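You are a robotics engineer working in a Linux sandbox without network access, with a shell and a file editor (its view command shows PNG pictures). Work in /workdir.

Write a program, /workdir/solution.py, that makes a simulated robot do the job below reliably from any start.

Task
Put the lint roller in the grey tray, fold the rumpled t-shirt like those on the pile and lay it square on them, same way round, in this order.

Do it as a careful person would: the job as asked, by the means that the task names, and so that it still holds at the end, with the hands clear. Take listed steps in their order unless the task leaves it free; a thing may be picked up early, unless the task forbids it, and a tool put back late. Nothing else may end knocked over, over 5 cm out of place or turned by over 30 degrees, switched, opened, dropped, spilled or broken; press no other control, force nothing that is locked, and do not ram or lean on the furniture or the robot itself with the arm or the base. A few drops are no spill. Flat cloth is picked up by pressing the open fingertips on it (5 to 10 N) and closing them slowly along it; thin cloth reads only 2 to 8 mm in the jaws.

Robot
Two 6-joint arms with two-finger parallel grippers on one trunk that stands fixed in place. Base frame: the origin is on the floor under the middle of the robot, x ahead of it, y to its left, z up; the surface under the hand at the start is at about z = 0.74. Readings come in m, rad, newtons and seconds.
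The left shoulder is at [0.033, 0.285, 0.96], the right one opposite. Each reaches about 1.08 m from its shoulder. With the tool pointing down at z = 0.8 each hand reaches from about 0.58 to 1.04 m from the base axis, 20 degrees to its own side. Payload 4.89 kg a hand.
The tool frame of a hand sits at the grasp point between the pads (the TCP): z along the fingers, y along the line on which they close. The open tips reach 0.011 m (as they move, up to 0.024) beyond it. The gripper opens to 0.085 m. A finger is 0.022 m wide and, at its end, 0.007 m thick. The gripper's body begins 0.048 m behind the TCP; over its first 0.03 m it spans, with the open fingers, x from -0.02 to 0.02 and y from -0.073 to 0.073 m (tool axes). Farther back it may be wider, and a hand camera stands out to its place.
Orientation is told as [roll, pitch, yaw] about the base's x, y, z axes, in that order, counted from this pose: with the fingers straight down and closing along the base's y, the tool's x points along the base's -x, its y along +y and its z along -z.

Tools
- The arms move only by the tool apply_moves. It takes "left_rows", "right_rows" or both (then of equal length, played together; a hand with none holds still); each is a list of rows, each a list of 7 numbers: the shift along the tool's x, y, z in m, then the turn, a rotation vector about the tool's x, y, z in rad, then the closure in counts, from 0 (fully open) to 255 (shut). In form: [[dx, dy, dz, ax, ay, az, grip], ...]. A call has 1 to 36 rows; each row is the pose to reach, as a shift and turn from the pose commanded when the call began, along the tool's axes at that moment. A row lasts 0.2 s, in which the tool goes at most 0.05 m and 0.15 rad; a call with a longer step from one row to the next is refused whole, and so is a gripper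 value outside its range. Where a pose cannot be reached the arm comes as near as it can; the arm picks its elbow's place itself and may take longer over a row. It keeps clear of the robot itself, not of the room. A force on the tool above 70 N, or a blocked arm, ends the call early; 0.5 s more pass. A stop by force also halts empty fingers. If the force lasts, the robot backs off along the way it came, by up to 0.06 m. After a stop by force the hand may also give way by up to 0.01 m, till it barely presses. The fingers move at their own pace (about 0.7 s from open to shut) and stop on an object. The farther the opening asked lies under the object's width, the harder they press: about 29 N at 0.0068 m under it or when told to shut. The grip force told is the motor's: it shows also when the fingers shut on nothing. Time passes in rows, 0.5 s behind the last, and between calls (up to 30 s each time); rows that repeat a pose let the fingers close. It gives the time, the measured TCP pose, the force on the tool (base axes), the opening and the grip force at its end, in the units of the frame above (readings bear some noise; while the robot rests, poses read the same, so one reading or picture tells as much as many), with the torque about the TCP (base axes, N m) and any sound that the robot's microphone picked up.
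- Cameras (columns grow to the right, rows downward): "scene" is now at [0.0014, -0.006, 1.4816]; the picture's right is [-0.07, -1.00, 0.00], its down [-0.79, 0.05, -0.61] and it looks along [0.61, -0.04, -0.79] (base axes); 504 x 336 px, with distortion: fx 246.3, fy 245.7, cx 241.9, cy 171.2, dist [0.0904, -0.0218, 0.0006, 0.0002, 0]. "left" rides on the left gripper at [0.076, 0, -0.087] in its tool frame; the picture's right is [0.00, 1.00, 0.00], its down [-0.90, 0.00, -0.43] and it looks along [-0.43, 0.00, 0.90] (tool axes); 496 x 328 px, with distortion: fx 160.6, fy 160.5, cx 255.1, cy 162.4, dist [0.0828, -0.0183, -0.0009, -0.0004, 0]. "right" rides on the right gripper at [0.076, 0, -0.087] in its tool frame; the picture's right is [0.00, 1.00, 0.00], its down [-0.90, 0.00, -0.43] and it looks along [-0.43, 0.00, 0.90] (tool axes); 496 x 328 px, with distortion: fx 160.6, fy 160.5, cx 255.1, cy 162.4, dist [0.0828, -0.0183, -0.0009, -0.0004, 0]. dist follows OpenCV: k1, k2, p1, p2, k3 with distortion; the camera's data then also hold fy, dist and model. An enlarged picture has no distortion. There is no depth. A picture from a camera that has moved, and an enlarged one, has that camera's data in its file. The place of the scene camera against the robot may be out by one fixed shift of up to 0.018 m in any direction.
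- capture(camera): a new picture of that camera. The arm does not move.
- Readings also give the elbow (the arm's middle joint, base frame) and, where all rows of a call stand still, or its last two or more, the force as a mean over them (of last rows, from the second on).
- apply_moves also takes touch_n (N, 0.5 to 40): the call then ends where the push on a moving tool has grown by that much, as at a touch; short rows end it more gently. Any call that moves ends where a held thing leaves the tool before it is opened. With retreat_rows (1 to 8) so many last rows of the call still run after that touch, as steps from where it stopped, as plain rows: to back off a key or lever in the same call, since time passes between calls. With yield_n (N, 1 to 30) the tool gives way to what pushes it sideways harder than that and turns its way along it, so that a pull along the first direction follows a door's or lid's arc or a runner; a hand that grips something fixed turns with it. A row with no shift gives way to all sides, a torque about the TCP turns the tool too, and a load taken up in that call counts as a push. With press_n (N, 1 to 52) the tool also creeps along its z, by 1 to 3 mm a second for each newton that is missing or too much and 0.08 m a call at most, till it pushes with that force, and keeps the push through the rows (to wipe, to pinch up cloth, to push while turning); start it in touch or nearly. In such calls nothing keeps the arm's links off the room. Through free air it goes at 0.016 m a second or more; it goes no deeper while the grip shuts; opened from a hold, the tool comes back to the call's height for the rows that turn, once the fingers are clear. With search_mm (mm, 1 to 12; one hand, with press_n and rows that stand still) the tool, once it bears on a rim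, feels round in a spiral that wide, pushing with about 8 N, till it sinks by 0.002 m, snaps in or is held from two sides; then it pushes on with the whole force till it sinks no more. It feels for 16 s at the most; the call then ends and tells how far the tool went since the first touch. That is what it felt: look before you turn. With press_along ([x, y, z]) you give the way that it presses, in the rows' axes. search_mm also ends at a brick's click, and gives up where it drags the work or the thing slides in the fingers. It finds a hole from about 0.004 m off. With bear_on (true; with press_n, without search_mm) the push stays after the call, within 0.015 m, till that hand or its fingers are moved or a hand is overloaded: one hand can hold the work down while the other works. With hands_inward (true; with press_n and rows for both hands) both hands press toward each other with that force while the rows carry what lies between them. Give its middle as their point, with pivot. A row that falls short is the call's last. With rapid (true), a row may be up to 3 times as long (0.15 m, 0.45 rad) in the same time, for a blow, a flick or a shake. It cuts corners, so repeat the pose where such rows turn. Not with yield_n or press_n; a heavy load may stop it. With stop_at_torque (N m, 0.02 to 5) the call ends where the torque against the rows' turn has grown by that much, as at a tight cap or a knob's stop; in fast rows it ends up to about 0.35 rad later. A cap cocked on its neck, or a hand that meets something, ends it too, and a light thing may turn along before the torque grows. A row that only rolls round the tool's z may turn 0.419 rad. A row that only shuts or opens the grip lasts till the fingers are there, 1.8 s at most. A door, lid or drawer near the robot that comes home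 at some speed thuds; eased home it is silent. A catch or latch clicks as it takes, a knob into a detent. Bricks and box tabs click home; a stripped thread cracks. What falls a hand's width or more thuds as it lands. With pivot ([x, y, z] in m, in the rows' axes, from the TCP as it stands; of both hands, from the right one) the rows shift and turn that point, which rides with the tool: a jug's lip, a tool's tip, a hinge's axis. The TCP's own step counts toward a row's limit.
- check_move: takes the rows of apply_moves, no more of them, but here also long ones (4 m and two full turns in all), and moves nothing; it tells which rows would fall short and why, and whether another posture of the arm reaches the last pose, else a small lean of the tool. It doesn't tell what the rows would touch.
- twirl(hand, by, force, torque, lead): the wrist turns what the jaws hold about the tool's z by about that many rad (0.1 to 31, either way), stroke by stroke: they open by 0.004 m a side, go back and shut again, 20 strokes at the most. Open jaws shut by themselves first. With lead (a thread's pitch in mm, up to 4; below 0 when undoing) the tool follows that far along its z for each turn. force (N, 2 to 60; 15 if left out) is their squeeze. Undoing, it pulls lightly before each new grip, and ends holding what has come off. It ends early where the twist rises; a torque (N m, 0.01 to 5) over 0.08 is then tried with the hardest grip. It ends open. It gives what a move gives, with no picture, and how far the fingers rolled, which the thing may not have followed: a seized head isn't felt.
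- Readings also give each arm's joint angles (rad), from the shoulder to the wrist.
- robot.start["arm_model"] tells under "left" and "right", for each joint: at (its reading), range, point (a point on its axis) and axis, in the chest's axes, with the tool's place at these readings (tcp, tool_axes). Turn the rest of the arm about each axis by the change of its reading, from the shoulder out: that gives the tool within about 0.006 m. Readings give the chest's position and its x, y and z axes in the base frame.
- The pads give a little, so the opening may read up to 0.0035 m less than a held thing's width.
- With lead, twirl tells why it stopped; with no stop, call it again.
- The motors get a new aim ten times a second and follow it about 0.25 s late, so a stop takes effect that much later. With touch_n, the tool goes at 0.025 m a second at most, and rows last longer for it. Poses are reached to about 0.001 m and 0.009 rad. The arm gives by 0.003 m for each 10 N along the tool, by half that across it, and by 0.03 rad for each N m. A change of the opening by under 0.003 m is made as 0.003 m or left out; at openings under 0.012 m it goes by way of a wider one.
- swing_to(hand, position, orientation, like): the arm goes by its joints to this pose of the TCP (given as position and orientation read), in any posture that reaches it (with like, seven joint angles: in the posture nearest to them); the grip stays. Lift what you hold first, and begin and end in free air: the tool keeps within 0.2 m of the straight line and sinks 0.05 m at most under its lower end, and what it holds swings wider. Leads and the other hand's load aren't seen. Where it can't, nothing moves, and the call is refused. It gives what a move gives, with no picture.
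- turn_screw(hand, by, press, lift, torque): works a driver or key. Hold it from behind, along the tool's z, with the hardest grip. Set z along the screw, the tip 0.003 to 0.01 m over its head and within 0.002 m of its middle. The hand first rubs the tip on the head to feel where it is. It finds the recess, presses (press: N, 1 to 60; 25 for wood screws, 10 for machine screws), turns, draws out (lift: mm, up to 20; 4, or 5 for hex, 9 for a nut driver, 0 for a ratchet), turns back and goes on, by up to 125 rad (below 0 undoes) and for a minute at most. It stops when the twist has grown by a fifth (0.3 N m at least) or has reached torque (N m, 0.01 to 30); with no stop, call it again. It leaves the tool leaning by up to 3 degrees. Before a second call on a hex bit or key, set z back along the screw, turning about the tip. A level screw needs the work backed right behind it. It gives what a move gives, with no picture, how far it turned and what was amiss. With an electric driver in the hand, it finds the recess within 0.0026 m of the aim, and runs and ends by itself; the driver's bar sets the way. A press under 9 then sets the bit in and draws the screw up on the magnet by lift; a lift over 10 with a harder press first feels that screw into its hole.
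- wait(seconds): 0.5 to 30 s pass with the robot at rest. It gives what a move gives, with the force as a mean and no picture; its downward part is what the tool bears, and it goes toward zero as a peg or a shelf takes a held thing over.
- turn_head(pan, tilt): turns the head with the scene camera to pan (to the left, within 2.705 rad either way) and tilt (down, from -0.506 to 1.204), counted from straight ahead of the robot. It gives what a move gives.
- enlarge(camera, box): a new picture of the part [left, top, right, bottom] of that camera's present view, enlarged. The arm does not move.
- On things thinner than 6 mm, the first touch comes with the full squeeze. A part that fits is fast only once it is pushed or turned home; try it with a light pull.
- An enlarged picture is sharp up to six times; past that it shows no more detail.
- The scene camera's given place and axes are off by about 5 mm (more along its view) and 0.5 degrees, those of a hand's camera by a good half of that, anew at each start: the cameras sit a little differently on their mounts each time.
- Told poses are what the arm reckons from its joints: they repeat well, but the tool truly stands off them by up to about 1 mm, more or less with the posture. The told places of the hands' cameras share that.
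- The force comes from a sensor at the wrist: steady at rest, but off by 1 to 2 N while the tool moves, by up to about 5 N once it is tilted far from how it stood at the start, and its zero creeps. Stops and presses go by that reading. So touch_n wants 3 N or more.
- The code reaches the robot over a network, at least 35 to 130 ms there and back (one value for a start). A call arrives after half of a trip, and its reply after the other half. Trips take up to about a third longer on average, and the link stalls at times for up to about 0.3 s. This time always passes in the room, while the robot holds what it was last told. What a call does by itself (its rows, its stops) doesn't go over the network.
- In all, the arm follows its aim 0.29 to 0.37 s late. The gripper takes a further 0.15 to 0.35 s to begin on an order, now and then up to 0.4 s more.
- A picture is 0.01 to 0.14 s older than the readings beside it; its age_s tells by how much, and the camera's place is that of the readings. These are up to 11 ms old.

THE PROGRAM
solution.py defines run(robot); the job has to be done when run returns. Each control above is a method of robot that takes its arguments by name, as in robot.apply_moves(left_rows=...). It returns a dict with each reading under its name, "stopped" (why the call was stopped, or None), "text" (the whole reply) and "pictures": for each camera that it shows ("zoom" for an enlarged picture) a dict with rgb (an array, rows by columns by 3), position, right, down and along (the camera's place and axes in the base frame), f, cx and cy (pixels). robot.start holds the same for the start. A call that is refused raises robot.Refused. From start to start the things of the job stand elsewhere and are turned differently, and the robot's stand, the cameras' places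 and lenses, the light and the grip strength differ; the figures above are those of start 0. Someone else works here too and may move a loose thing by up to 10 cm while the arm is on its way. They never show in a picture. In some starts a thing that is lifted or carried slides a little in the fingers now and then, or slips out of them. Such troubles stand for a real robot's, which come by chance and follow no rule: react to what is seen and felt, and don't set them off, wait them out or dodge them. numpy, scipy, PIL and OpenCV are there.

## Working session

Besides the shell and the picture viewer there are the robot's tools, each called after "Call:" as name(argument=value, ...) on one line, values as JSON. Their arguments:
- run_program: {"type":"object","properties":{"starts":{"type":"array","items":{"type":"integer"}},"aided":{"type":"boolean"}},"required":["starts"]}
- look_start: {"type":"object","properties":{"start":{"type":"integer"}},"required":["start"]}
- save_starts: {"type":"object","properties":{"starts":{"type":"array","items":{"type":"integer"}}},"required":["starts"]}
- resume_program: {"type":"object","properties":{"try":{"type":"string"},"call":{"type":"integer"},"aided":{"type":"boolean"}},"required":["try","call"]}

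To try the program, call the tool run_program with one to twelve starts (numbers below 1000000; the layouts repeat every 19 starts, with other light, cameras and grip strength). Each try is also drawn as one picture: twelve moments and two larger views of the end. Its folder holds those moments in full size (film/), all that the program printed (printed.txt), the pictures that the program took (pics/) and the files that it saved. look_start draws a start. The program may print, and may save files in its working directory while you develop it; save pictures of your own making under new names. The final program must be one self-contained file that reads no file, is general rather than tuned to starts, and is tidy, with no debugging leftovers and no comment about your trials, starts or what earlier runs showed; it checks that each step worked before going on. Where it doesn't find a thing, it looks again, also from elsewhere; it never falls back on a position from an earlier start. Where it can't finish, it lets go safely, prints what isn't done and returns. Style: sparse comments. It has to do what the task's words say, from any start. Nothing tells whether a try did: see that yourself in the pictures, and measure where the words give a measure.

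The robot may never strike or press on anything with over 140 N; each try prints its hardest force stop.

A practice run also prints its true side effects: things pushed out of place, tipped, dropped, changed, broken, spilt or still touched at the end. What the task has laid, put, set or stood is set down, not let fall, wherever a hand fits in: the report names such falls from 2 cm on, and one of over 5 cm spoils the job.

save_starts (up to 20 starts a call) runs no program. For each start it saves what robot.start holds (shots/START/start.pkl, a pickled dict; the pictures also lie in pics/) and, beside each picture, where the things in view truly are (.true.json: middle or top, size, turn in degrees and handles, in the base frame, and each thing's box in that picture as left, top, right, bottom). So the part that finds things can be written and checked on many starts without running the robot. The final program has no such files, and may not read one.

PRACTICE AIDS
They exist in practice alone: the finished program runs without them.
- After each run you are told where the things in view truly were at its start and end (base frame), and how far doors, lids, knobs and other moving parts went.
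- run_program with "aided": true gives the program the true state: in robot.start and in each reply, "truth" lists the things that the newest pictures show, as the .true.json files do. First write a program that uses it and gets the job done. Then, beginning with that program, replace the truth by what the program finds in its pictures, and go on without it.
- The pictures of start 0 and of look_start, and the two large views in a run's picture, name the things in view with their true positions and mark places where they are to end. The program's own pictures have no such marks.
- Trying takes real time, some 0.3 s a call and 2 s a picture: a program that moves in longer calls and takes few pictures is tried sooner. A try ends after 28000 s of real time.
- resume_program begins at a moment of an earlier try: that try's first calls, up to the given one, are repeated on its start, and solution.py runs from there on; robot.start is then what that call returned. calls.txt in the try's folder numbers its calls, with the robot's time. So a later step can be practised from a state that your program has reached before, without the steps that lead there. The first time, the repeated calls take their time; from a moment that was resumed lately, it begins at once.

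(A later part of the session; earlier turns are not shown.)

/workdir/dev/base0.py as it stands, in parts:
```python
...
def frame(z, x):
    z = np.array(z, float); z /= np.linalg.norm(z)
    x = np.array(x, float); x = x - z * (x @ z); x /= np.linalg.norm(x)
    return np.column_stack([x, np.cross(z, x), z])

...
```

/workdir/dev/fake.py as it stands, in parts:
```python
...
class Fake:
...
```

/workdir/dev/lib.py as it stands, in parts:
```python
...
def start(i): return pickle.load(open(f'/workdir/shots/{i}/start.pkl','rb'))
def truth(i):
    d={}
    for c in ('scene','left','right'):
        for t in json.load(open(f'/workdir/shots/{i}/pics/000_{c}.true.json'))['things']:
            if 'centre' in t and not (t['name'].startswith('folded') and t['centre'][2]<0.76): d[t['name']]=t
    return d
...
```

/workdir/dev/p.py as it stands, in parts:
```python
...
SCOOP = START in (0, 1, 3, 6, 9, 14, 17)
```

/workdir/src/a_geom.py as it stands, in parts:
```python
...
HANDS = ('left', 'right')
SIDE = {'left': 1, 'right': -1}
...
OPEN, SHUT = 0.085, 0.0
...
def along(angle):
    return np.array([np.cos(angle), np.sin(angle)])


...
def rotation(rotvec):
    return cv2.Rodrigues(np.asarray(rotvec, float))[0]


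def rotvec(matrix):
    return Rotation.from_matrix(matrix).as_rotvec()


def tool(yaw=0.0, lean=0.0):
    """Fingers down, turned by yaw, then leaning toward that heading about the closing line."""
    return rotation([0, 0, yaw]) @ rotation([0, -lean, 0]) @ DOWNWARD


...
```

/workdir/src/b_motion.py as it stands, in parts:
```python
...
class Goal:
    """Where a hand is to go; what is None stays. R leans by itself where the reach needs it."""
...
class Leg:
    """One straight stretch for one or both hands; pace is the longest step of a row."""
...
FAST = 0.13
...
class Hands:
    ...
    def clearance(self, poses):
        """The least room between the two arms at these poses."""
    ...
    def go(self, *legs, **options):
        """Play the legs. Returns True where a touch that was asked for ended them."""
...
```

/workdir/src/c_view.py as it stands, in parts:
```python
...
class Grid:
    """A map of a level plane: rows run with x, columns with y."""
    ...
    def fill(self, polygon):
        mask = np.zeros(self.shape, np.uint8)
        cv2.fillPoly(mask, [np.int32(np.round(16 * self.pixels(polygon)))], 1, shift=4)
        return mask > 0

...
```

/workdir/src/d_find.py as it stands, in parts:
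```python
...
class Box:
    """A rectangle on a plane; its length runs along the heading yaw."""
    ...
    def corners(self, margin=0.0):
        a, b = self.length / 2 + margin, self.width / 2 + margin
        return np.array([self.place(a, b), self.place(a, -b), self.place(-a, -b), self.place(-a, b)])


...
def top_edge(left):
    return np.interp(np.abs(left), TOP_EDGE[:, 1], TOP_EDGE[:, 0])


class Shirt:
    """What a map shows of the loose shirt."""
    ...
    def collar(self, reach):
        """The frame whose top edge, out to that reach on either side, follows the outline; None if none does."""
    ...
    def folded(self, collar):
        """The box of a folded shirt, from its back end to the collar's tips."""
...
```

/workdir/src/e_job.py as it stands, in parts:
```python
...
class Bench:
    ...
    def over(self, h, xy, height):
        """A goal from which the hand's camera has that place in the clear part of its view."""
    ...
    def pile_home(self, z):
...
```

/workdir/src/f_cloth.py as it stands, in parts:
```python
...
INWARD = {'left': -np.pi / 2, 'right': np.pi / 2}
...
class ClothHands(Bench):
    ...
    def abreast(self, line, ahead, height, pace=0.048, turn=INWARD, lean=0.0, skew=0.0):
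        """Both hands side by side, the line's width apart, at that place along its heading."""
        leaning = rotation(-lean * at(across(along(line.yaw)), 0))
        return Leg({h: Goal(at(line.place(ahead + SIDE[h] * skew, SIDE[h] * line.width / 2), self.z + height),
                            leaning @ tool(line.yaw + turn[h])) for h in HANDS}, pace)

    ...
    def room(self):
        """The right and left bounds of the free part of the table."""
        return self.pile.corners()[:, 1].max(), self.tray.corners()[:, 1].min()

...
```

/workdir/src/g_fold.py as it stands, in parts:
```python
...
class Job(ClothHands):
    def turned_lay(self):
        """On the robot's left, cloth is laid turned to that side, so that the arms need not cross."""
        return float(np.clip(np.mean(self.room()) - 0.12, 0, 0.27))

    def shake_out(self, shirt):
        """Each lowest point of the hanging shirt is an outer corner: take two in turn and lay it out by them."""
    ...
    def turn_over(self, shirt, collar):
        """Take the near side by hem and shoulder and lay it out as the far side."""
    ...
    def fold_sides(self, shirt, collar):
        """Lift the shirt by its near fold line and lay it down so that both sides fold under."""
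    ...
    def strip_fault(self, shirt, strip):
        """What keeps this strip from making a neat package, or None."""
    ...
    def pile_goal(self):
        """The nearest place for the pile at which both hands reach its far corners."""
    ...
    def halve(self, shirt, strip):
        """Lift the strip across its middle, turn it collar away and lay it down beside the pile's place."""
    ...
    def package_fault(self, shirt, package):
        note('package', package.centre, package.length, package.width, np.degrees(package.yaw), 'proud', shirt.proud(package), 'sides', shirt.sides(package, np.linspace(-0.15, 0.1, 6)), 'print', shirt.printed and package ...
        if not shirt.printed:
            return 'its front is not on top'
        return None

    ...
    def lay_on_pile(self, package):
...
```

```bash
cd /workdir; cat src/g_fold.py dev/p.py dev/harness.py dev/build.py
```

```text
# ---------------------------------------------------------------- the job

class Job(ClothHands):
    def turned_lay(self):
        """On the robot's left, cloth is laid turned to that side, so that the arms need not cross."""
        return float(np.clip(np.mean(self.room()) - 0.12, 0, 0.27))

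    def shake_out(self, shirt):
        """Each lowest point of the hanging shirt is an outer corner: take two in turn and lay it out by them."""
        tip = shirt.sharpest_tip()
        grip = {h: self.at_tip(h, tip, shirt.inward(tip)) for h in HANDS}
        h = 'left' if next(self.stances('left', *grip['left'], self.z, 1.6), None) else 'right'
        self.go(Leg({OTHER[h]: self.rest(OTHER[h])}, FAST))
        self.pinch({h: grip[h]}, 0.0045, play=1.6, heap=True)
        self.take_lowest(h)
        self.put_down(h)
        self.take_lowest(OTHER[h])
        line = self.lay_out(self.centred(0.38, 0.38), self.turned_lay(), 0.8, 0.44, 1.7)
        self.let_go(['right'] if KEEP else HANDS, along(line.yaw))
        return line.place(-0.2, 0)

    def near_side(self, shirt, collar):
        """Which side is toward the robot, its hem corner, and the hands for the hem and the shoulder."""
        side = np.sign(np.sin(collar.yaw))
        ahead, left = collar.local(shirt.outline).T
        corner = shirt.outline[np.argmax(side * left - ahead)]
        if norm(corner - collar.place(-SHIRT_LENGTH, side * SHIRT_WIDTH / 2)) > 0.16:
            return None
        return (side, corner, *HANDS[::-int(side)])

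    def turn_over(self, shirt, collar):
        """Take the near side by hem and shoulder and lay it out as the far side."""
        side, corner, hem, shoulder = self.near_side(shirt, collar)
        inward = -along(collar.yaw + side * 0.48)
        edge = shirt.edge(collar.place(top_edge(0.2), side * 0.2) + 0.06 * inward, -inward)
        grips = {shoulder: self.at_tip(shoulder, edge, inward, 0.02)}
        if not self.hands.holds(hem):
            grips[hem] = self.at_tip(hem, corner, shirt.inward(corner), INSET)
        self.pinch(grips, THIN, play=1.6)
        line = self.lay_out(self.centred(0.36 - 0.04 * side, 0.36 + 0.04 * side), 0.0, 0.58, 0.56, TENSION)
        self.let_go(HANDS, along(line.yaw))
        return line.place(-0.25, 0.03 * side)

    def fold_sides(self, shirt, collar):
        """Lift the shirt by its near fold line and lay it down so that both sides fold under."""
        side, corner, hem, shoulder = self.near_side(shirt, collar)
        width, axis = self.home.width, along(collar.yaw)
        top = shirt.edge(collar.place(-0.12, side * (width / 2 + 0.003)), axis)
        around = shirt.outline[abs(np.linalg.norm(shirt.outline - corner, axis=1) - (SHIRT_WIDTH - width + TAPER) / 2) < 0.004]
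        bottom = around[np.argmin(side * collar.local(around)[:, 1])]
        inward = unit(top - bottom)
        spots = {hem: bottom + 0.03 * inward, shoulder: top - 0.028 * inward}
        yaw = heading(spots['left'] - spots['right']) - np.pi / 2
        self.pinch({h: (spots[h], yaw + INWARD[h]) for h in HANDS}, THIN, span=0.055)

        yaw, length = self.turned_lay(), norm(spots['left'] - spots['right'])
        x = max(self.table[0] + 0.075, 0.47) + 0.31 * np.sin(yaw)
        line = Box((x, self.centred(0.37 - 0.02 * side, 0.37 + 0.02 * side + width * np.sin(yaw))), 0, length - 0.02, yaw)
        self.go(Leg({h: Goal(at(spots[h], self.z + 0.15)) for h in HANDS}))
        self.tauten(line, 0.05, 0.56, FOLD_TENSION, 0.7)
        self.picture('scene') #D
        last = width - 0.275
        skew = -side * TAPER * SKEW
        legs = [self.abreast(line, 0.07 + 2 * last, 0.505), self.abreast(line, 0.29 + 2 * last, 0.285, 0.035),
                self.abreast(line, 0.02, 0.058, 0.035, skew=skew), self.abreast(line, 0, 0.045, 0.02, skew=skew)]
        line.width -= 0.01 * FOLD_TENSION
        self.go(*legs, self.abreast(line, 0, 0.033, 0.02, skew=skew))
        self.check_hold(*HANDS)
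        note('line', line.centre, line.width, np.degrees(line.yaw)) #D
        self.let_go(HANDS, -along(yaw))
        return line.place(0.11, 0.03 * side)

    def strip_fault(self, shirt, strip):
        """What keeps this strip from making a neat package, or None."""
        fold = strip.length / 2 - self.home.length
        run = np.arange(0, min(self.home.length - 0.06, strip.length - self.home.length - 0.02), 0.02)
        upper, lower = shirt.sides(strip, fold + run), shirt.sides(strip, fold - run)
        widths, proud = upper[0] - upper[1], (abs(lower) - abs(upper)).max()
        note('strip', strip.centre, strip.length, np.degrees(strip.yaw), 'upper', upper[:, ::3], 'lower', lower[:, ::3], 'width', widths.min(), widths.mean(), widths.max(), 'proud', proud, 'print', shirt.printed and strip.local(shirt.print_at)) #D
        if not shirt.printed:
            return 'its front is not on top'
        if abs(widths.mean() - self.home.width) > 0.05:
            return 'its width is off'
        return None

    def pile_goal(self):
        """The nearest place for the pile at which both hands reach its far corners."""
        pile, (near, *_) = self.home, self.table
        room = max(pile.centre[0] - pile.length / 2 - near - 0.02, 0)
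        for _, slide, pull in sorted((slide + 2 * pull, slide, pull) for slide in np.arange(0, 0.56, 0.02)
                                     for pull in np.linspace(0, min(0.2 * slide, room), 3)):
            goal = Box(pile.centre + (-pull, slide), pile.length, pile.width, pile.yaw)
            if (slide == 0 or slide > 0.05) and self.within_reach(goal, 0.6):
                return goal
        raise Trouble('the pile is out of reach')

    def within_reach(self, box, lean):
        goals = self.abreast(Box(box.centre, 0, box.width - 0.04, box.yaw), box.length / 2, 0.42).goals
        return all(self.hands.arm[h].lean_to_reach(goal.p, goal.R, lean) is not None for h, goal in goals.items())

    def drape(self, target, apart, height, turn, lean, back):
        """Lay the hanging halves from the target's far edge to its near one; the hands end that far short of it."""
        line, half = Box(target.centre, 0, apart + STRETCH, target.yaw), target.length / 2
        self.go(self.abreast(line, half + 0.005, height + target.length + 0.045, turn=turn, lean=lean), Leg(left=Goal(), rows=2))
        self.check_hold(*HANDS)
        self.picture('scene') #D
        legs = [self.abreast(line, half + 0.012, height + target.length + 0.005, 0.03, turn, lean),
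                self.abreast(line, back - half + 0.02, height + 0.06, 0.035, turn, lean)]
        line.width = apart
        self.go(*legs, self.abreast(line, back - half, height + 0.038, 0.02, turn, lean))
        self.check_hold(*HANDS)

    def halve(self, shirt, strip):
        """Lift the strip across its middle, turn it collar away and lay it down beside the pile's place."""
        fold = strip.length / 2 - self.home.length - LONGER
        left, right = shirt.sides(strip, fold + np.array([-0.02, 0, 0.02])).mean(1)
        line = Box(strip.place(fold, (left + right) / 2), 0, left - right - 0.04, strip.yaw)
        turn = dict.fromkeys(HANDS, -np.sign(strip.yaw) * np.pi / 2)
        self.pinch({h: (line.place(0, SIDE[h] * line.width / 2), line.yaw + turn[h]) for h in HANDS}, DOUBLE, span=0.055)
        self.go(self.abreast(line, 0, 0.41, turn=turn))

        y = min(max(self.pile_goal().corners()[:, 1].max() + 0.22, 0.0), self.room()[1] - 0.17)
        target = Box((max(self.table[0] + 0.05, 0.46) + self.home.length / 2, y), self.home.length, 0, 0.0)
        way = target.place(target.length / 2, 0) - line.centre
        self.go(*[self.abreast(Box(line.centre + u * u * way, 0, line.width, (1 - u) * line.yaw), 0, 0.41, turn=turn)
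                  for u in (0.2, 0.4, 0.6, 0.8)])
        self.drape(target, line.width, 0.0, turn, 0.0, 0.018)
        note('target', target.centre) #D
        self.let_go(HANDS, (-1, 0))
        return target.centre

    def package_fault(self, shirt, package):
        note('package', package.centre, package.length, package.width, np.degrees(package.yaw), 'proud', shirt.proud(package), 'sides', shirt.sides(package, np.linspace(-0.15, 0.1, 6)), 'print', shirt.printed and package.local(shirt.print_at), 'collar', package.local(shirt.collar(0.11).centre)) #D
        if not shirt.printed:
            return 'its front is not on top'
        return None

    def take_package(self, package, z):
        """Take both corners of the fold edge. Returns the line between the hands, their lean and their inset."""
        hands = self.hands
        line = Box(package.place(-package.length / 2, 0), 0, package.width - 0.05, package.yaw)
        if not SCOOP:
            self.pinch({h: (line.place(0.006, SIDE[h] * line.width / 2), line.yaw + INWARD[h]) for h in HANDS}, THICK, z=z)
            return line, 0.0, 0.018
        lean, span = 0.8, 0.045
        R = self.abreast(line, 0, 0, lean=lean).goals['left'].R
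        level = z - self.z + fingertip_depth(R, span) - 0.0005

        def leg(ahead, height, opening, pace=0.048):
            leg = self.abreast(line, ahead, height, pace, lean=lean)
            for goal in leg.goals.values():
                goal.opening = opening
            return leg
        self.go(leg(-0.025, level + 0.1, span, FAST))
        self.go(leg(-0.025, level + 0.015, span), leg(-0.022, level, span, 0.006))
        note('scoop', {h: hands.force(h) for h in HANDS}) #D
        self.go(leg(0.013, level, span, 0.01), leg(0.013, level - 0.004, 0.028), leg(0.013, level - 0.008, THICK + 0.003), Leg({h: Goal(opening=THICK) for h in HANDS}))
        note('scooped', {h: (1000 * hands.gap(h), hands.squeeze(h), hands.force(h)) for h in HANDS}) #D
        self.tighten(HANDS)
        self.go(leg(0.013, level + 0.05, None, 0.02))
        self.tighten(HANDS)
        self.check_hold(*HANDS)
        return line, lean, 0.013

    def lay_on_pile(self, package):
        self.go(Leg(left=self.rest('left'), pace=FAST))
        goal = self.pile_goal()
        note('goal', goal.centre) #D
        for _ in range(4):
            if self.within_reach(self.pile, 0.85):
                break
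            self.push_pile(goal, self.pile_z)
        else:
            raise Trouble('the pile does not come within reach')
        line, lean, inset = self.take_package(package, self.z)
        height = self.pile_z - self.z
        self.go(self.abreast(line, package.length / 2, height + package.length + 0.045, lean=lean))
        target = Box(self.pile.centre, package.length, package.width, self.pile.yaw)
        self.drape(target, line.width, height - (0.006 if lean else 0), INWARD, lean, inset)
        if lean:
            p, back = dict(self.hands.p), at(-along(target.yaw), 0)
            self.go(Leg({h: Goal(opening=0.035) for h in HANDS}), Leg({h: Goal(p[h] + 0.04 * back + 0.002 * UP) for h in HANDS}, 0.015),
                    Leg({h: Goal(p[h] + 0.06 * back + 0.12 * UP) for h in HANDS}))
        else:
            self.let_go(HANDS, -along(target.yaw))
        self.go(Leg(left=self.rest('left'), pace=FAST))
        under = self.pile
        seen = self.measure_pile(self.pile_z + 0.016)
        note('laid', under.local(self.pile.centre), self.pile.length, self.pile.width, np.degrees(self.pile.yaw - under.yaw), 'proud', seen.proud(under), true_shirt()) #D

    def fold_shirt(self):
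        place = np.array([self.table[0] + 0.2, np.mean(self.room())])
        turns = 0
        for _ in range(STEPS):
            try:
                shirt = self.look(place)
                if shirt is None:
                    raise Trouble('the shirt is not in sight')
                folded = shirt.folded(shirt.collar(0.11))
                collar = None if folded else shirt.collar(0.14)
                near = collar and self.near_side(shirt, collar)
                note('state', folded and (folded.length, folded.width), collar and (collar.centre, np.degrees(collar.yaw), shirt.cover(collar), shirt.miss), near, shirt.printed) #D
                if self.hands.holds('left') and not (near and norm(near[1] - self.hands.p['left'][:2]) < 0.15):
                    self.let_go(['left'], (1, 0))
                elif folded and folded.length < 0.45 and not self.package_fault(shirt, folded):
                    return self.lay_on_pile(folded)
                elif folded and folded.length > 0.55 and not self.strip_fault(shirt, folded):
                    place = self.halve(shirt, folded)
                elif near and shirt.printed and shirt.cover(collar) > 0.75:
                    place = self.fold_sides(shirt, collar)
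                elif near and shirt.cover(collar) > 0.5 and turns < 4:
                    place, turns = self.turn_over(shirt, collar), turns + 1
                else:
                    if self.hands.now['clock'] > LIMIT: raise RuntimeError('late') #D
                    place, turns = self.shake_out(shirt), 0
            except Trouble as trouble:
                print('Trying the shirt again:', trouble)
                note('TROUBLE', trouble) #D
                self.put_all_down()
                self.pile_home(self.pile_z)
        raise Trouble('the shirt is not folded')


def run(robot):
    job = Job(robot)
    job.survey()
    job.feel_pile()
    job.measure_pile(job.pile_z)
    job.home = job.pile
    job.stow_roller()
    tray_home = job.tray.centre.copy()
    job.slide_tray(np.array([tray_home[0], job.table[3] - 0.085]))
    job.fold_shirt()
    job.pile_home(job.pile_z + 0.016)
    job.go(Leg(right=job.rest('right'), pace=FAST))
    job.see_tray()
    job.slide_tray(tray_home)
import os, re
START = int(re.search(r'start(\d+)', os.getcwd()).group(1)) if 'start' in os.getcwd() else 0
STEPS, LIMIT = 12, 170
TAPER, SKEW, STRETCH, LONGER = 0.022, 0.6, 0.012, 0.0
KEEP = START not in (0, 5, 6, 12, 7)
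INSET = 0.013
TENSION = 2.5
FOLD_TENSION = 4.0 if START % 3 else 3.0
SCOOP = START in (0, 1, 3, 6, 9, 14, 17)
import time as _time, pickle as _pickle, traceback as _tb
_T0 = _time.time()
_LOG = open('log.txt', 'a')
_STATE = {'n': 0, 'truth': None}
def _fmt(v):
    if isinstance(v, (float, np.floating)): return '%.4g' % v if abs(v) > 10 else '%.3f' % v
    if isinstance(v, (np.ndarray, tuple, list)): return '[' + ' '.join(_fmt(x) for x in v) + ']'
    if isinstance(v, dict): return '{' + ', '.join(f'{k}:{_fmt(x)}' for k, x in v.items()) + '}'
    return str(v)
def note(*a): _LOG.write('# ' + ' '.join(_fmt(x) for x in a) + '\n'); _LOG.flush()
def save(name, im, flip=True):
    im = np.dstack([np.uint8(im) * 255] * 3) if im.ndim == 2 else im
    cv2.imwrite('d%03d_%s.png' % (_STATE['n'], name), np.ascontiguousarray(im[::-1, ::-1, ::-1] if flip else im[:, :, ::-1]))
def true_shirt(): return _STATE['truth']
def true_pile(): return _STATE.get('pile')
def keep(name, obj): _pickle.dump(obj, open('k%03d_%s.pkl' % (_STATE['n'], name), 'wb'))
class Proxy:
    def __init__(s, robot):
        s._r = robot; s.start = robot.start; s.Refused = robot.Refused; s._f = open('replies.pkl', 'ab'); s._old = []
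        if robot.start['clock'] > 0:
            import glob, os, re
            number = re.search(r'start(\d+)', os.getcwd()).group(1)
            for d in sorted(glob.glob('/workdir/runs/%s_start%s' % (globals().get('RESUME', '*'), number))):
                if os.path.abspath(d) == os.getcwd(): continue
                old = []
                with open(d + '/replies.pkl', 'rb') as f:
                    while True:
                        try: old.append(_pickle.load(f))
                        except Exception: break
                hit = [int(l.split()[0]) for l in open(d + '/calls.txt') if l[:1].isdigit() and abs(float(l.split()[1]) - robot.start['clock']) < 0.051]
                if hit: s._old = old[:hit[-1] + 1]; break
            note('resumed', d, len(s._old) - 1, robot.start['clock'])
            s.start = s._replayed()
        else: s._store('start', {}, robot.start)
    def _replayed(s):
        r = s._old.pop(0); _pickle.dump(r, s._f); s._f.flush(); _STATE['n'] = r[0]; o = dict(r[3])
        for t in o.get('truth') or []:
            if t['name'] == 'blue work t-shirt': _STATE['truth'] = t
        o['pictures'] = {c: dict(p, rgb=cv2.imdecode(p['rgb'], 1)) for c, p in o['pictures'].items()}
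        return o
    def skip(s, hands):
        while s._old:
            o = s._replayed()
            if 'left_position' in o: hands.now = o
        for h in HANDS:
            hands.sync(h); hands.wanted[h] = hands.R[h]; hands.opening[h] = hands.gap(h) if hands.gap(h) > 0.015 else SHUT
    def _store(s, name, kw, o):
        if o.get('truth'): _STATE['pile'] = [(t['centre'], t['yaw']) for t in o['truth'] if t['name'].startswith('folded')]
        for t in o.get('truth') or []:
            if t['name'] == 'blue work t-shirt': _STATE['truth'] = t
        d = dict(o)
        d['pictures'] = {c: dict(p, rgb=cv2.imencode('.png', np.asarray(p['rgb'], np.uint8), [cv2.IMWRITE_PNG_COMPRESSION, 1])[1]) for c, p in (o.get('pictures') or {}).items()}
        _pickle.dump((_STATE['n'], name, kw, d), s._f); s._f.flush()
    def __getattr__(s, name):
        f = getattr(s._r, name)
        def call(**kw):
            if s._old:
                if s._old[0][1] != name: raise RuntimeError('replay differs at %d: %s for %s' % (s._old[0][0], name, s._old[0][1]))
                return s._replayed()
            _STATE['n'] += 1
            try: o = f(**kw)
            except Exception as e:
                note('REFUSED', name, e); raise
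            s._store(name, kw, o)
            if 'left_position' in o:
                rows = len(kw.get('left_rows') or kw.get('right_rows') or [])
                _LOG.write('%d %s%s r%.0f t%.1f %s %s\n' % (_STATE['n'], name[:5], rows, _time.time() - _T0, o['clock'], ' '.join('%s%s F%s o%.1f' % (h[0].upper(), _fmt(o[h + '_position']), _fmt([str(x) for x in o[h + '_force']]), 1000 * o[h + '_opening']) for h in HANDS if h + '_rows' in kw), (o['stopped'] or '')[:100]))
                for l in o['text'].split('\n'):
                    if (':' not in l[:26] and 'allow a turn' not in l and not l.startswith('stopped')) or 'sound' in l: _LOG.write('   !! ' + l[:200] + '\n')
                _LOG.flush()
            return o
        return call
_run = run
def run(robot):
    try: _run(Proxy(robot))
    except Exception:
        note('CRASH', _tb.format_exc())
    note('end real', _time.time() - _T0, 'cpu', _time.process_time())
import sys,glob
src=''.join(open(f).read() for f in sorted(glob.glob('/workdir/src/*.py')))
if len(sys.argv)>1 and sys.argv[1]=='final':
    src=''.join(l for l in src.splitlines(True) if not l.rstrip().endswith('#D'))
else:
    for f in sys.argv[1:]: src+='\n'+open(f).read()
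    src+='\n'+open('/workdir/dev/harness.py').read()
compile(src,'solution.py','exec')
open('/workdir/solution.py','w').write(src)
```

```bash
cd /workdir; cat dev/fake.py dev/t6.py dev/lib.py dev/t12.py dev/show.sh dev/mont.py; ls runs | tail -30; ls shots
```

```text
"""Kinematic dry run: catches crashes and reach trouble; pictures are redrawn from a flat top view of a saved run."""
exec(open('/workdir/dev/lib.py').read())
class Refused(Exception): pass
class Fake:
    Refused=Refused
    def __init__(s, st, scene):
        s.start=st; s.H=Hands(types.SimpleNamespace(start=st)); s.clock=0; s.scene=scene
        s.p=dict(s.H.p); s.R=dict(s.H.R); s.o={h:OPEN for h in HANDS}; s.calls=0
    def reply(s,**k):
        o={'clock':s.clock,'stopped':None,'text':'','pictures':{}}
        for h in HANDS:
            o[h+'_position']=list(s.p[h]); o[h+'_orientation']=list(Rotation.from_matrix(s.R[h]@DOWNWARD.T).as_euler('xyz')); o[h+'_force']=[0,-SIDE[h]*max(0,60*(norm(s.p['left']-s.p['right'])-getattr(s,'taut',0.5))),0]; o[h+'_finger_force']=8; o[h+'_opening']=max(s.o[h],0.004)
        o.update(k); return o
    def apply_moves(s,rapid=False,touch_n=None,**kw):
        s.calls+=1; k={}
        for h in HANDS:
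            rows=kw.get(h+'_rows')
            if rows is None: continue
            assert 1<=len(rows)<=36
            p0,R0=s.p[h],s.R[h]; lp,lR=p0,R0
            for r in rows:
                p=p0+R0@r[:3]; R=R0@rotation(r[3:6]); m=3 if rapid else 1
                if norm(p-lp)>0.05*m+1e-6 or norm(rotvec(lR.T@R))>0.15*m+1e-6: raise Refused('long step')
                if s.H.arm[h].solve(p,R) is None: print('   UNREACHABLE row',h,np.round(p,3))
                lp,lR=p,R
                if touch_n and p[2]<(0.764 if h=='left' else 0.802): k={'stopped':'as was asked'}; break
            s.p[h],s.R[h],s.o[h]=lp,lR,OPEN*(1-r[6]/255); n=len(rows)
        s.clock+=0.5+0.2*n
        return s.reply(**k)
    def cam(s,c):
        pic=dict(s.start['pictures'][c])
        if c!='scene':
            p,R=s.p[c],s.R[c]; pic.update(position=p+R@[0.076,0,-0.087],right=R@[0,1,0],down=R@unit([-.9,0,-.43]),along=R@unit([-.43,0,.9]))
        return pic
    def draw(s,pic,shape):
        v,u=np.indices(shape); d=((u-pic['cx'])/pic['f'])[...,None]*pic['right']+((v-pic['cy'])/pic['f'])[...,None]*pic['down']+np.array(pic['along'])
        t=(0.75-pic['position'][2])/np.minimum(d[...,2],-1e-3); xy=np.array(pic['position'][:2])+t[...,None]*d[...,:2]
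        grid,rgb=s.scene(s)
        return dict(pic,dist=None,fy=pic['f'],rgb=cv2.remap(rgb,np.float32(grid.pixels(xy)),None,cv2.INTER_LINEAR,borderValue=(90,90,90)))
    def capture(s,camera):
        pic=s.cam(camera); return s.reply(pictures={camera:s.draw(pic,pic['rgb'].shape[:2])})
    def enlarge(s,camera,box):
        pic=s.cam(camera); k=500/max(box[2]-box[0],box[3]-box[1]); pic.update(f=pic['f']*k,cx=(pic['cx']-box[0])*k,cy=(pic['cy']-box[1])*k)
        return s.reply(pictures={'zoom':s.draw(pic,(int(k*(box[3]-box[1])),int(k*(box[2]-box[0]))))})
    def turn_head(s,**k): return s.reply()
    def wait(s,seconds): s.clock+=seconds; return s.reply()
exec(open('/workdir/dev/fake.py').read())
exec(open(sys.argv[1]).read())
import traceback
for i,pc in ((0,(.617,-.577)),(1,(.852,-.692)),(6,(.456,-.548)),(9,(.645,-.085)),(14,(.699,-.605))):
    T=truth(i); tx,ty=T['grey tray']['centre'][:2]; g=Grid((0,-1.4),(1.6,1.4),0.003)
    r=T['lint roller']; c=np.array(r['centre'][:2]); rb=Box(c,.217,.05,heading(c-np.array(r['handles'][0][:2])))
    S={'poly':Box(T['blue work t-shirt']['centre'][:2],.2,.2,0.7).corners()}
    def scene(s):
        im=np.full(g.shape+(3,),90,np.uint8)
        im[g.fill(Box((tx+.16,ty-.4),.75,1.3,0).corners())]=(190,150,95)
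        im[g.fill(Box((tx,ty),.3,.12,0).corners())]=(150,150,150)
        im[g.fill(Box(pc,.34,.28,0).corners())]=(60,80,110)
        for h in HANDS:
            if s.o[h]<0.015 and s.p[h][2]>1.1: S['poly']=Box(s.p[h][:2]-[0,SIDE[h]*.2],.1,.4,0).corners()
        im[g.fill(S['poly'])]=(60,80,110)
        if s.calls<12:
            im[g.fill(Box(rb.place(.055,0),.105,.05,rb.yaw).corners())]=(220,220,220); im[g.fill(Box(c,.217,.022,rb.yaw).corners())]=(220,220,220)
        return g,im
    _lay=ClothJob.lay_out
    def lay(self,length,depth):
        f.taut=length-0.02; held=_lay(self,length,depth); a,b=held['left'],held['right']; S['poly']=np.array([a,b,a+[-.4,-.42],a+[-.35,-.3]]); print('held',a,b); return held
    ClothJob.lay_out=lay
    true_shirt=lambda: dict(T['blue work t-shirt'])
    f=Fake(start(i),scene); print('=====',i)
    try: run(f)
    except Exception: traceback.print_exc(limit=-3,file=sys.stdout)
    ClothJob.lay_out=_lay
    print('clock',f.clock,f.calls)
import pickle,time,types,glob,sys,json,os
sys.path.insert(0,'/workdir/dev')
from mont import mont
for f in sorted(glob.glob('/workdir/src/*.py')): exec(compile(open(f).read(),f,'exec'))
def start(i): return pickle.load(open(f'/workdir/shots/{i}/start.pkl','rb'))
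def truth(i):
    d={}
    for c in ('scene','left','right'):
        for t in json.load(open(f'/workdir/shots/{i}/pics/000_{c}.true.json'))['things']:
            if 'centre' in t and not (t['name'].startswith('folded') and t['centre'][2]<0.76): d[t['name']]=t
    return d
def show(im):
    return np.ascontiguousarray(im[::-1,::-1,::-1] if im.ndim==3 else np.dstack([np.uint8(im[::-1,::-1])*(255 if im.dtype==bool else 1)]*3))
def note(*a): print('#',*[np.round(x,3) if isinstance(x,(float,np.ndarray,np.floating)) else x for x in a])
def save(*a,**k): pass
def keep(*a,**k): pass
def replies(d):
    out=[]
    with open(d+'/replies.pkl','rb') as f:
        while True:
            try: out.append(pickle.load(f))
            except Exception: break
    return out
def pics_of(d, want=None):
    """labelled pictures of a run: list of (n, camera, picture, reading, truth)"""
    R=replies(d); st=R[0][3]; H=Hands(types.SimpleNamespace(start=st)); cast={}; out=[]
    for n,name,kw,o in R:
        if 'left_position' in o: H.now=o
        for c,p in o['pictures'].items():
            cam=kw.get('camera',c)
            if want is not None and n not in want and n>0: continue
            p=dict(p,rgb=cv2.imdecode(p['rgb'],1),doubt=float(cam=='scene')); p['hidden']=robot_mask(p,H)
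            if cam not in cast: cast[cam]=colour_cast([p])
            p['cast']=cast[cam]
            t=[t for t in o.get('truth') or [] if t['name']=='blue work t-shirt']
            out.append((n,cam,p,H.now,t[0] if t else None))
    return out
def true_pile(): return None
def true_shirt(): return None
exec(open('/workdir/dev/lib.py').read())
def shirt_of(pics,grid,free):
    tops=[Map(grid,[p],0.744) for p in pics]; cloth=[t.cloth(free) for t in tops]
    mask=np.any(cloth,0)&~np.any([t.seen&~c for t,c in zip(tops,cloth)],0)
    parts=grid.blobs(mask,0.004); top=Map(grid,pics,0.744)
    return top,Shirt(top,ndimage.binary_fill_holes(parts[0]))
ims=[]
for d in sorted(glob.glob('runs/011_start*'))+['runs/009_start0']:
    P=[p for p in pics_of(d) if p[0]>26 and p[1] in HANDS and p[2]['f']<200]
    for a,b in zip(P,P[1:]):
        if not(a[1]=='left' and b[1]=='right' and b[0]==a[0]+1): continue
        pics=[a[2],b[2]]; c=(pics[0]['position']+pics[1]['position'])[:2]/2
        g=Grid(c-(0.42,0.47),c+(0.42,0.47),0.003)
        try: top,S=shirt_of(pics,g,g.fill(Box(c,.84,.84,0).corners()))
        except IndexError: continue
        t0=time.time(); im=show(top.rgb); im=cv2.resize(im,None,fx=2,fy=2); px=lambda q: tuple(np.int32(2*(np.array(g.shape[::-1])-1-g.pixels(q))))
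        info=[]
        for reach in (0.2,0.11):
            F=S.collar(reach); info.append(round(S.miss*1000,1))
            if F:
                info+= [round(np.degrees(F.yaw)),round(S.cover(F),2)]
                for u in np.linspace(-reach,reach,21): cv2.circle(im,px(F.place(top_edge(u),u)),1,(0,0,255) if reach>.15 else (0,255,0),-1)
                if reach>.15: cv2.polylines(im,[np.array([px(F.place(v,u)) for v,u in ((-.28,.245),(-.66,.245),(-.66,-.245),(-.28,-.245))])],False,(0,0,255))
        cv2.circle(im,px(S.sharpest_tip()),5,(0,255,255),2)
        print(d,a[0],info,S.printed,round(time.time()-t0,2)); ims.append(im)
mont(ims,'v/m.png',6,314,282)
#!/bin/bash
# show.sh RUN pattern : logs of a batch
cd /workdir; date
for d in $(ls -d runs/$1*); do echo "== $d"; grep -E "${2:-^#|!!}" $d/log.txt | cut -c1-${3:-200}; done
import sys,cv2,numpy as np,glob,os
def mont(files,out,cols=3,w=504,h=336):
    ims=[]
    for f in files:
        im=cv2.imread(f) if isinstance(f,str) else f
        s=min(w/im.shape[1],h/im.shape[0]); im=cv2.resize(im,None,fx=s,fy=s,interpolation=cv2.INTER_CUBIC if s>1 else cv2.INTER_AREA)
        c=np.zeros((h,w,3),np.uint8); c[:min(h,im.shape[0]),:min(w,im.shape[1])]=im[:h,:w]
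        if isinstance(f,str): cv2.putText(c,os.path.basename(f)[:-4],(3,16),0,0.5,(0,255,255),1)
        ims.append(c)
    while len(ims)%cols: ims.append(ims[0]*0)
    cv2.imwrite(out,np.vstack([np.hstack(ims[i:i+cols]) for i in range(0,len(ims),cols)]))
if __name__=='__main__':
    cols=int(sys.argv[1]); w=int(sys.argv[2])
    mont(sys.argv[3:],'/workdir/v/m.png',cols,w,w*2//3)
006_start18
006_start3
006_start4
006_start6
006_start7
006_start9
007_start0
008_start0
009_start0
010_start12
010_start14
010_start7
011_start0
011_start1
011_start12
011_start14
011_start15
011_start17
011_start2
011_start3
011_start5
011_start6
011_start8
011_start9
012_start10
012_start12
012_start14
012_start3
012_start4
012_start7
0
1
10
11
12
13
14
15
16
17
18
2
3
4
5
6
7
8
9
```

```bash
cd /workdir; cat > dev/t13.py <<'EOF'
"""dry run of each step with synthetic shirts"""
exec(open('/workdir/dev/fake.py').read())
import traceback
STEPS, LIMIT = 12, 170
TAPER, SKEW, STRETCH, LONGER, INSET, TENSION, FOLD_TENSION = 0.022, 0.6, 0.012, 0.0, 0.013, 2.5, 4.0
KEEP=False; SCOOP=len(sys.argv)>1 and sys.argv[1]=='s'
note=lambda *a: None
_am=Fake.apply_moves
def am(s,**kw):
    p0={h:(s.p[h],s.R[h]) for h in HANDS}; n=len(kw.get('left_rows') or kw.get('right_rows')); worst=9
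    for i in range(n):
        poses={h:(p0[h][0]+p0[h][1]@kw[h+'_rows'][i][:3],p0[h][1]@rotation(kw[h+'_rows'][i][3:6])) if h+'_rows' in kw else p0[h] for h in HANDS}
        c=s.H.clearance(poses)
        if c<worst: worst,wp=c,poses
    if worst<-0.004: print('   CLEAR',s.step,round(worst,3),np.round(wp['left'][0],2),np.round(wp['right'][0],2))
    kw.pop('press_n',None)
    return _am(s,**kw)
Fake.apply_moves=am
def poly(frame,kind):
    te=[(top_edge(u),u) for u in np.linspace(-.36,.36,73)]
    if kind=='open': pts=te+[(-.3,.33),(-.28,.245),(-.66,.245),(-.66,-.245),(-.28,-.245),(-.3,-.33)]
    else:
        L=.66 if kind=='strip' else .353
        pts=[(top_edge(u),u) for u in np.linspace(-.137,.137,41)]+[(-L,.137),(-L,-.137)]
    return np.array([frame.place(a,b) for a,b in pts])
def shirt(job,pg):
    g=job.grid; m=g.fill(pg); top=types.SimpleNamespace(grid=g,seen=m|True,tint=np.float32(m)*.3,rgb=np.zeros(g.shape+(3,),np.uint8))
    s=Shirt(top,m); s.printed=True; s.print_at=s.centre; return s
PILES={0:(.617,-.577),1:(.852,-.692),2:(.672,-.168),3:(.652,-.481),6:(.456,-.548),9:(.645,-.085),14:(.699,-.605),15:(.775,-.376)}
for i in ([int(a) for a in sys.argv[2:]] or PILES):
    T=truth(i); tx,ty=T['grey tray']['centre'][:2]; print('=====',i)
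    f=Fake(start(i),None); job=Job(f); job.table=(tx-.215,tx+.535,ty-1.05,ty+.25); job.grid=Grid((tx-.365,ty-1.08),(tx+.535,ty+.28),.003)
    job.tray=Box((tx,ty+.165),.3,.12,0); job.pile=job.home=Box(PILES[i],.353,.273,0.08); job.pile_z=.779
    job.picture=lambda c: None
    def mp(z): 
        job.go(Leg(right=job.over('right', job.pile.place(0.01, 0), 0.42), pace=FAST)); return shirt(job,job.pile.corners())
    job.measure_pile=mp
    _taut=job.tauten
    def tauten(line,*a): f.taut=line.width+0.05; r=_taut(line,*a); f.taut=9; return r
    job.tauten=tauten; f.taut=9
    def lookpose(place):
        x,y=place; goals={h:job.over(h,(min(x,0.8),y+0.21*SIDE[h]),0.42) for h in HANDS}
        job.go(Leg({h:Goal(goal.p,tool(INWARD[h]),OPEN) for h,goal in goals.items()},FAST))
    def see(pics):
        h=max(HANDS,key=lambda h:f.p[h][2]-10*(f.o[h]>0.02)); return shirt(job,Box(f.p[h][:2]-[0,SIDE[h]*.25],.1,.4,0).corners())
    job.see_shirt=see
    try:
        t=f.clock
        def step(n):
            global t
            if hasattr(f,'step'): print('  ',f.step,round(f.clock-t,1)); 
            t=f.clock; f.step=n
        step('shake'); c=np.array(T['blue work t-shirt']['centre'][:2]); lookpose(c)
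        place=job.shake_out(shirt(job,Box(c,.3,.22,0.3).corners())); lookpose(place)
        step('turn'); yaw=-np.pi/2+0.6+job.turned_lay(); fr=Box(place+(0.1,-0.3),0,0,yaw); hem=fr.place(-.66,-.245)
        fr=Box(place+(0.12,-0.28),0,0,-1.9+job.turned_lay())
        place=job.turn_over(shirt(job,poly(fr,'open')),fr); lookpose(place)
        step('sides'); fr=Box(place+(0.0,-0.33),0,0,-np.pi/2); s=shirt(job,poly(fr,'open')); col=s.collar(.14)
        print('   open: near edge',job.table[0],'centre',place,'room',job.room())
        place=job.fold_sides(s,col); lookpose(place)
        step('halve'); fr=Box(place+0.33*along(-np.pi/2+job.turned_lay()),0,0,-np.pi/2+job.turned_lay()); s=shirt(job,poly(fr,'strip')); st=s.folded(s.collar(.11)); job.strip_fault(s,st)
        print('   strip',place,st.length,st.width)
        place=job.halve(s,st); lookpose(place)
        step('pile'); s=shirt(job,poly(Box(place+(.176,0),0,0,0),'pack')); pk=s.folded(s.collar(.11)); job.package_fault(s,pk)
        print('   pack',place,pk.length,pk.width,'goal',job.pile_goal().centre)
        job.lay_on_pile(pk)
        step('home'); job.pile_home(.795); step('end'); print('   pile',job.pile.centre-job.home.centre)
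    except Exception: traceback.print_exc(limit=-3,file=sys.stdout)
    print('clock',f.clock,f.calls)
EOF
time python3 dev/t13.py p 2>&1 | cut -c1-200
```

```text
===== 0
   shake 60.1
   turn 22.5
   open: near edge 0.32000000000000006 centre [ 0.68  -0.045] room (np.float64(-0.4268316236041334), np.float64(0.305))
   sides 22.8
   strip [ 0.58       -0.07091581] 0.6622058891987695 0.27299999999256663
   halve 21.9
   pack [0.6365     0.03316838] 0.35298917429337834 0.2729999913801041 goal [ 0.617 -0.337]
Traceback (most recent call last):
  File "/workdir/dev/t13.py", line 66, in <module>
    job.lay_on_pile(pk)
    ~~~~~~~~~~~~~~~^^^^
  File "/workdir/src/g_fold.py", line 176, in lay_on_pile
    raise Trouble('the pile does not come within reach')
Trouble: the pile does not come within reach
clock 153.00000000000003 92
===== 1
   shake 61.1
   turn 23.1
   open: near edge 0.5700000000000001 centre [ 0.79  -0.095] room (np.float64(-0.5418316236041334), np.float64(0.255))
   sides 22.8
   strip [ 0.755 -0.125] 0.6609968197481704 0.2729999999999709
   CLEAR halve -0.006 [ 0.87 -0.1   0.96] [ 0.64 -0.1   0.96]
Traceback (most recent call last):
  File "/workdir/dev/t13.py", line 63, in <module>
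    place=job.halve(s,st); lookpose(place)
  File "/workdir/src/g_fold.py", line 124, in halve
    y = min(max(self.pile_goal().corners()[:, 1].max() + 0.22, 0.0), self.room()[1] - 0.17)
                ~~~~~~~~~~~~~~^^
  File "/workdir/src/g_fold.py", line 97, in pile_goal
    raise Trouble('the pile is out of reach')
Trouble: the pile is out of reach
clock 115.60000000000004 70
===== 2
   shake 59.9
   turn 22.3
   open: near edge 0.42000000000000004 centre [0.68       0.35216838] room (np.float64(-0.017831623604133456), np.float64(0.8049999999999999))
   sides 22.8
   strip [0.69170349 0.37259571] 0.6621793904314153 0.27363982929199626
   halve 21.3
   pack [0.6465     0.20216838] 0.3529113504354312 0.27599999821356413 goal [ 0.672 -0.168]
   pile 23.8
   home 0.0
   pile [0. 0.]
clock 150.1 87
===== 3
   shake 60.1
   turn 22.5
   open: near edge 0.37 centre [0.73       0.03916838] room (np.float64(-0.33083162360413343), np.float64(0.455))
   sides 22.8
   strip [0.58       0.02916838] 0.6616015210589616 0.276
   halve 21.9
   pack [0.6365     0.06916838] 0.3542653541415207 0.2729999971320097 goal [ 0.652 -0.301]
Traceback (most recent call last):
  File "/workdir/dev/t13.py", line 66, in <module>
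    job.lay_on_pile(pk)
    ~~~~~~~~~~~~~~~^^^^
  File "/workdir/src/g_fold.py", line 176, in lay_on_pile
    raise Trouble('the pile does not come within reach')
Trouble: the pile does not come within reach
clock 153.00000000000003 92
===== 6
   shake 60.3
   turn 21.9
   open: near edge 0.22 centre [ 0.58       -0.02783162] room (np.float64(-0.3978316236041335), np.float64(0.40499999999999997))
   sides 22.8
   strip [ 0.58 -0.03] 0.6618235932767349 0.2759999999999999
   halve 21.9
   pack [0.6365 0.    ] 0.3541715832818343 0.27599999742747316 goal [ 0.456 -0.488]
   CLEAR pile -0.127 [ 0.24 -0.45  0.82] [ 0.26 -0.68  0.82]
   CLEAR pile -0.069 [ 0.28 -0.35  0.94] [ 0.28 -0.68  0.92]
   pile 24.6
   home 0.0
   pile [0. 0.]
clock 151.50000000000003 87
===== 9
   shake 60.3
   turn 21.7
   open: near edge 0.37 centre [0.63       0.43516838] room (np.float64(0.06516837639586653), np.float64(0.855))
   sides 22.8
   strip [0.66670349 0.44410268] 0.6610714552574066 0.27403901952728693
   halve 22.1
   pack [0.6365     0.28516838] 0.35412219460882316 0.27599998599257713 goal [ 0.645 -0.085]
   pile 23.8
   home 0.0
   pile [0. 0.]
clock 150.7 87
===== 14
   shake 60.5
   turn 23.1
   open: near edge 0.4700000000000001 centre [ 0.8  -0.03] room (np.float64(-0.45483162360413343), np.float64(0.35500000000000004))
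   sides 22.8
   strip [ 0.655 -0.03 ] 0.6622906758853454 0.27299999999448277
   halve 22.1
   pack [0.6965     0.14516838] 0.3529113504321477 0.2759999982135642 goal [ 0.699 -0.225]
Traceback (most recent call last):
  File "/workdir/dev/t13.py", line 66, in <module>
    job.lay_on_pile(pk)
    ~~~~~~~~~~~~~~~^^^^
  File "/workdir/src/g_fold.py", line 176, in lay_on_pile
    raise Trouble('the pile does not come within reach')
Trouble: the pile does not come within reach
clock 154.20000000000005 92
===== 15
   shake 61.3
   turn 22.9
   open: near edge 0.4700000000000001 centre [0.77       0.14416838] room (np.float64(-0.22583162360413347), np.float64(0.5549999999999999))
   sides 22.8
   strip [0.67004429 0.13910082] 0.6609128644375191 0.27326192313990716
   halve 22.1
   pack [0.6965     0.19416838] 0.35299526629943584 0.2729999777814506 goal [ 0.735 -0.176]
Traceback (most recent call last):
  File "/workdir/dev/t13.py", line 66, in <module>
    job.lay_on_pile(pk)
    ~~~~~~~~~~~~~~~^^^^
  File "/workdir/src/g_fold.py", line 176, in lay_on_pile
    raise Trouble('the pile does not come within reach')
Trouble: the pile does not come within reach
clock 154.80000000000004 92
real	0m5.622s
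user	0m5.630s
sys	0m0.133s
```

```bash
cd /workdir; cat dev/e8.py | head -40; cat > dev/e9.py <<'EOF'
def run(robot):
    H=Hands(robot); job=Job(robot); job.hands=H
    H.go(Leg({h:Goal((0.5,0.2*SIDE[h],1.0),tool(INWARD[h])) for h in HANDS},FAST))
    for lean in (0.0,0.8):
      for x in (0.25,0.29,0.33,0.37,0.41):
        for y in (0.0,-0.1,-0.2,-0.3,-0.4):
            g=job.abreast(Box((x,y),0,0.225,0.08),0,0.08,lean=lean).goals
            rows={h+'_rows':[[*map(float,H.R[h].T@(g[h].p-H.p[h])),*map(float,rotvec(H.R[h].T@g[h].R)),0.]] for h in HANDS}
            o=robot.check_move(**rows)
            note(lean,x,y,H.clearance({h:(g[h].p,g[h].R) for h in HANDS}),o['text'][:260].replace('\n',' '))
EOF
python3 dev/build.py dev/e9.py
```

```text
def run(robot):
    job = Job(robot); H = job.hands
    rng = np.random.default_rng(START); out = []
    while len(out) < 120:
        c = np.array([rng.uniform(0.5, 0.8), rng.uniform(-0.2, 0.45)]); z = rng.choice([0.8, 0.8, 1.1])
        ang = rng.uniform(-1.9, 1.9); d = rng.uniform(0.1, 0.3) if rng.random() < 0.6 else rng.uniform(0.3, 0.55)
        P = {}
        for h in HANDS:
            p = at(c + SIDE[h] * d / 2 * across(along(ang)), z)
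            R = H.arm[h].lean_to_reach(p, tool(wrap(ang + np.pi / 2, np.pi) if rng.random() < 0.5 else ang - np.pi / 2 * np.sign(ang), rng.uniform(-0.1, 0.4)), 0.6)
            P[h] = (p, R)
        if any(R is None for p, R in P.values()): continue
        poses = {h: [(p + (0, SIDE[h] * 0.3 * (1 - u), 0), R) for u in np.linspace(0, 1, 31)] for h, (p, R) in P.items()}
        if not all(H.arm[h].reaches(p, R) for h in HANDS for p, R in poses[h]): continue
        call = {h + '_rows': [[*map(float, H.R[h].T @ (p - H.p[h])), *map(float, rotvec(H.R[h].T @ R)), 100.0] for p, R in poses[h]] for h in HANDS}
        try: text = robot._r.check_move(**call)['text']
        except Exception as e: text = 'REFUSED ' + str(e)
        out.append((poses, text))
    keep('checks', out)
    job.survey(); job.measure_pile()
    for k in range(3):
        try: job.stow_roller(); break
        except Trouble as e:
            note('trouble', e)
            job.go(Leg({h: Goal(at(H.p[h], 1.1), opening=OPEN) for h in HANDS}))
            job.go(Leg(left=job.over('left', (job.table[0] + .27, job.table[3] - 0.4), 0.42), right=job.over('right', (job.table[0] + .3, job.table[2] + 0.35), 0.42), pace=FAST))
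```

Call:
run_program(starts=[6], aided=true)

```text
start 6: the program ran to its end; ended at 8 s after 51 calls; force stops 0; side effects: none; picture: runs/013_start6/film.png
truly, at the start (base frame, m): lint roller middle [0.5, -0.269, 0.766], turned 17.0 degrees; grey tray top [0.435, 0.3, 0.744], turned 0.0 degrees; blue work t-shirt middle [0.417, 0.005, 0.781], its own corners (two of the hem, then the upper outer ends) [[0.275, -0.008, 0.742], [0.41, 0.022, 0.741], [0.369, -0.099, 0.743], [0.322, 0.051, 0.741]], the middle of its top edge [0.549, 0.053, 0.749], 13% lying open; grey tray middle [0.435, 0.3, 0.755], turned 0.0 degrees
truly, at the end (base frame, m): lint roller middle [0.5, -0.269, 0.766], turned 17.0 degrees; grey tray top [0.435, 0.3, 0.744], turned 0.0 degrees; blue work t-shirt middle [0.417, 0.005, 0.781], its own corners (two of the hem, then the upper outer ends) [[0.275, -0.008, 0.742], [0.41, 0.022, 0.741], [0.369, -0.099, 0.743], [0.322, 0.051, 0.741]], the middle of its top edge [0.549, 0.053, 0.749], 13% lying open; grey tray middle [0.435, 0.3, 0.755], turned 0.0 degrees; folded blue t-shirt middle [0.456, -0.548, 0.769], turned -83.0 degrees; folded blue t-shirt middle [0.471, -0.535, 0.749], turned -86.0 degrees
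```

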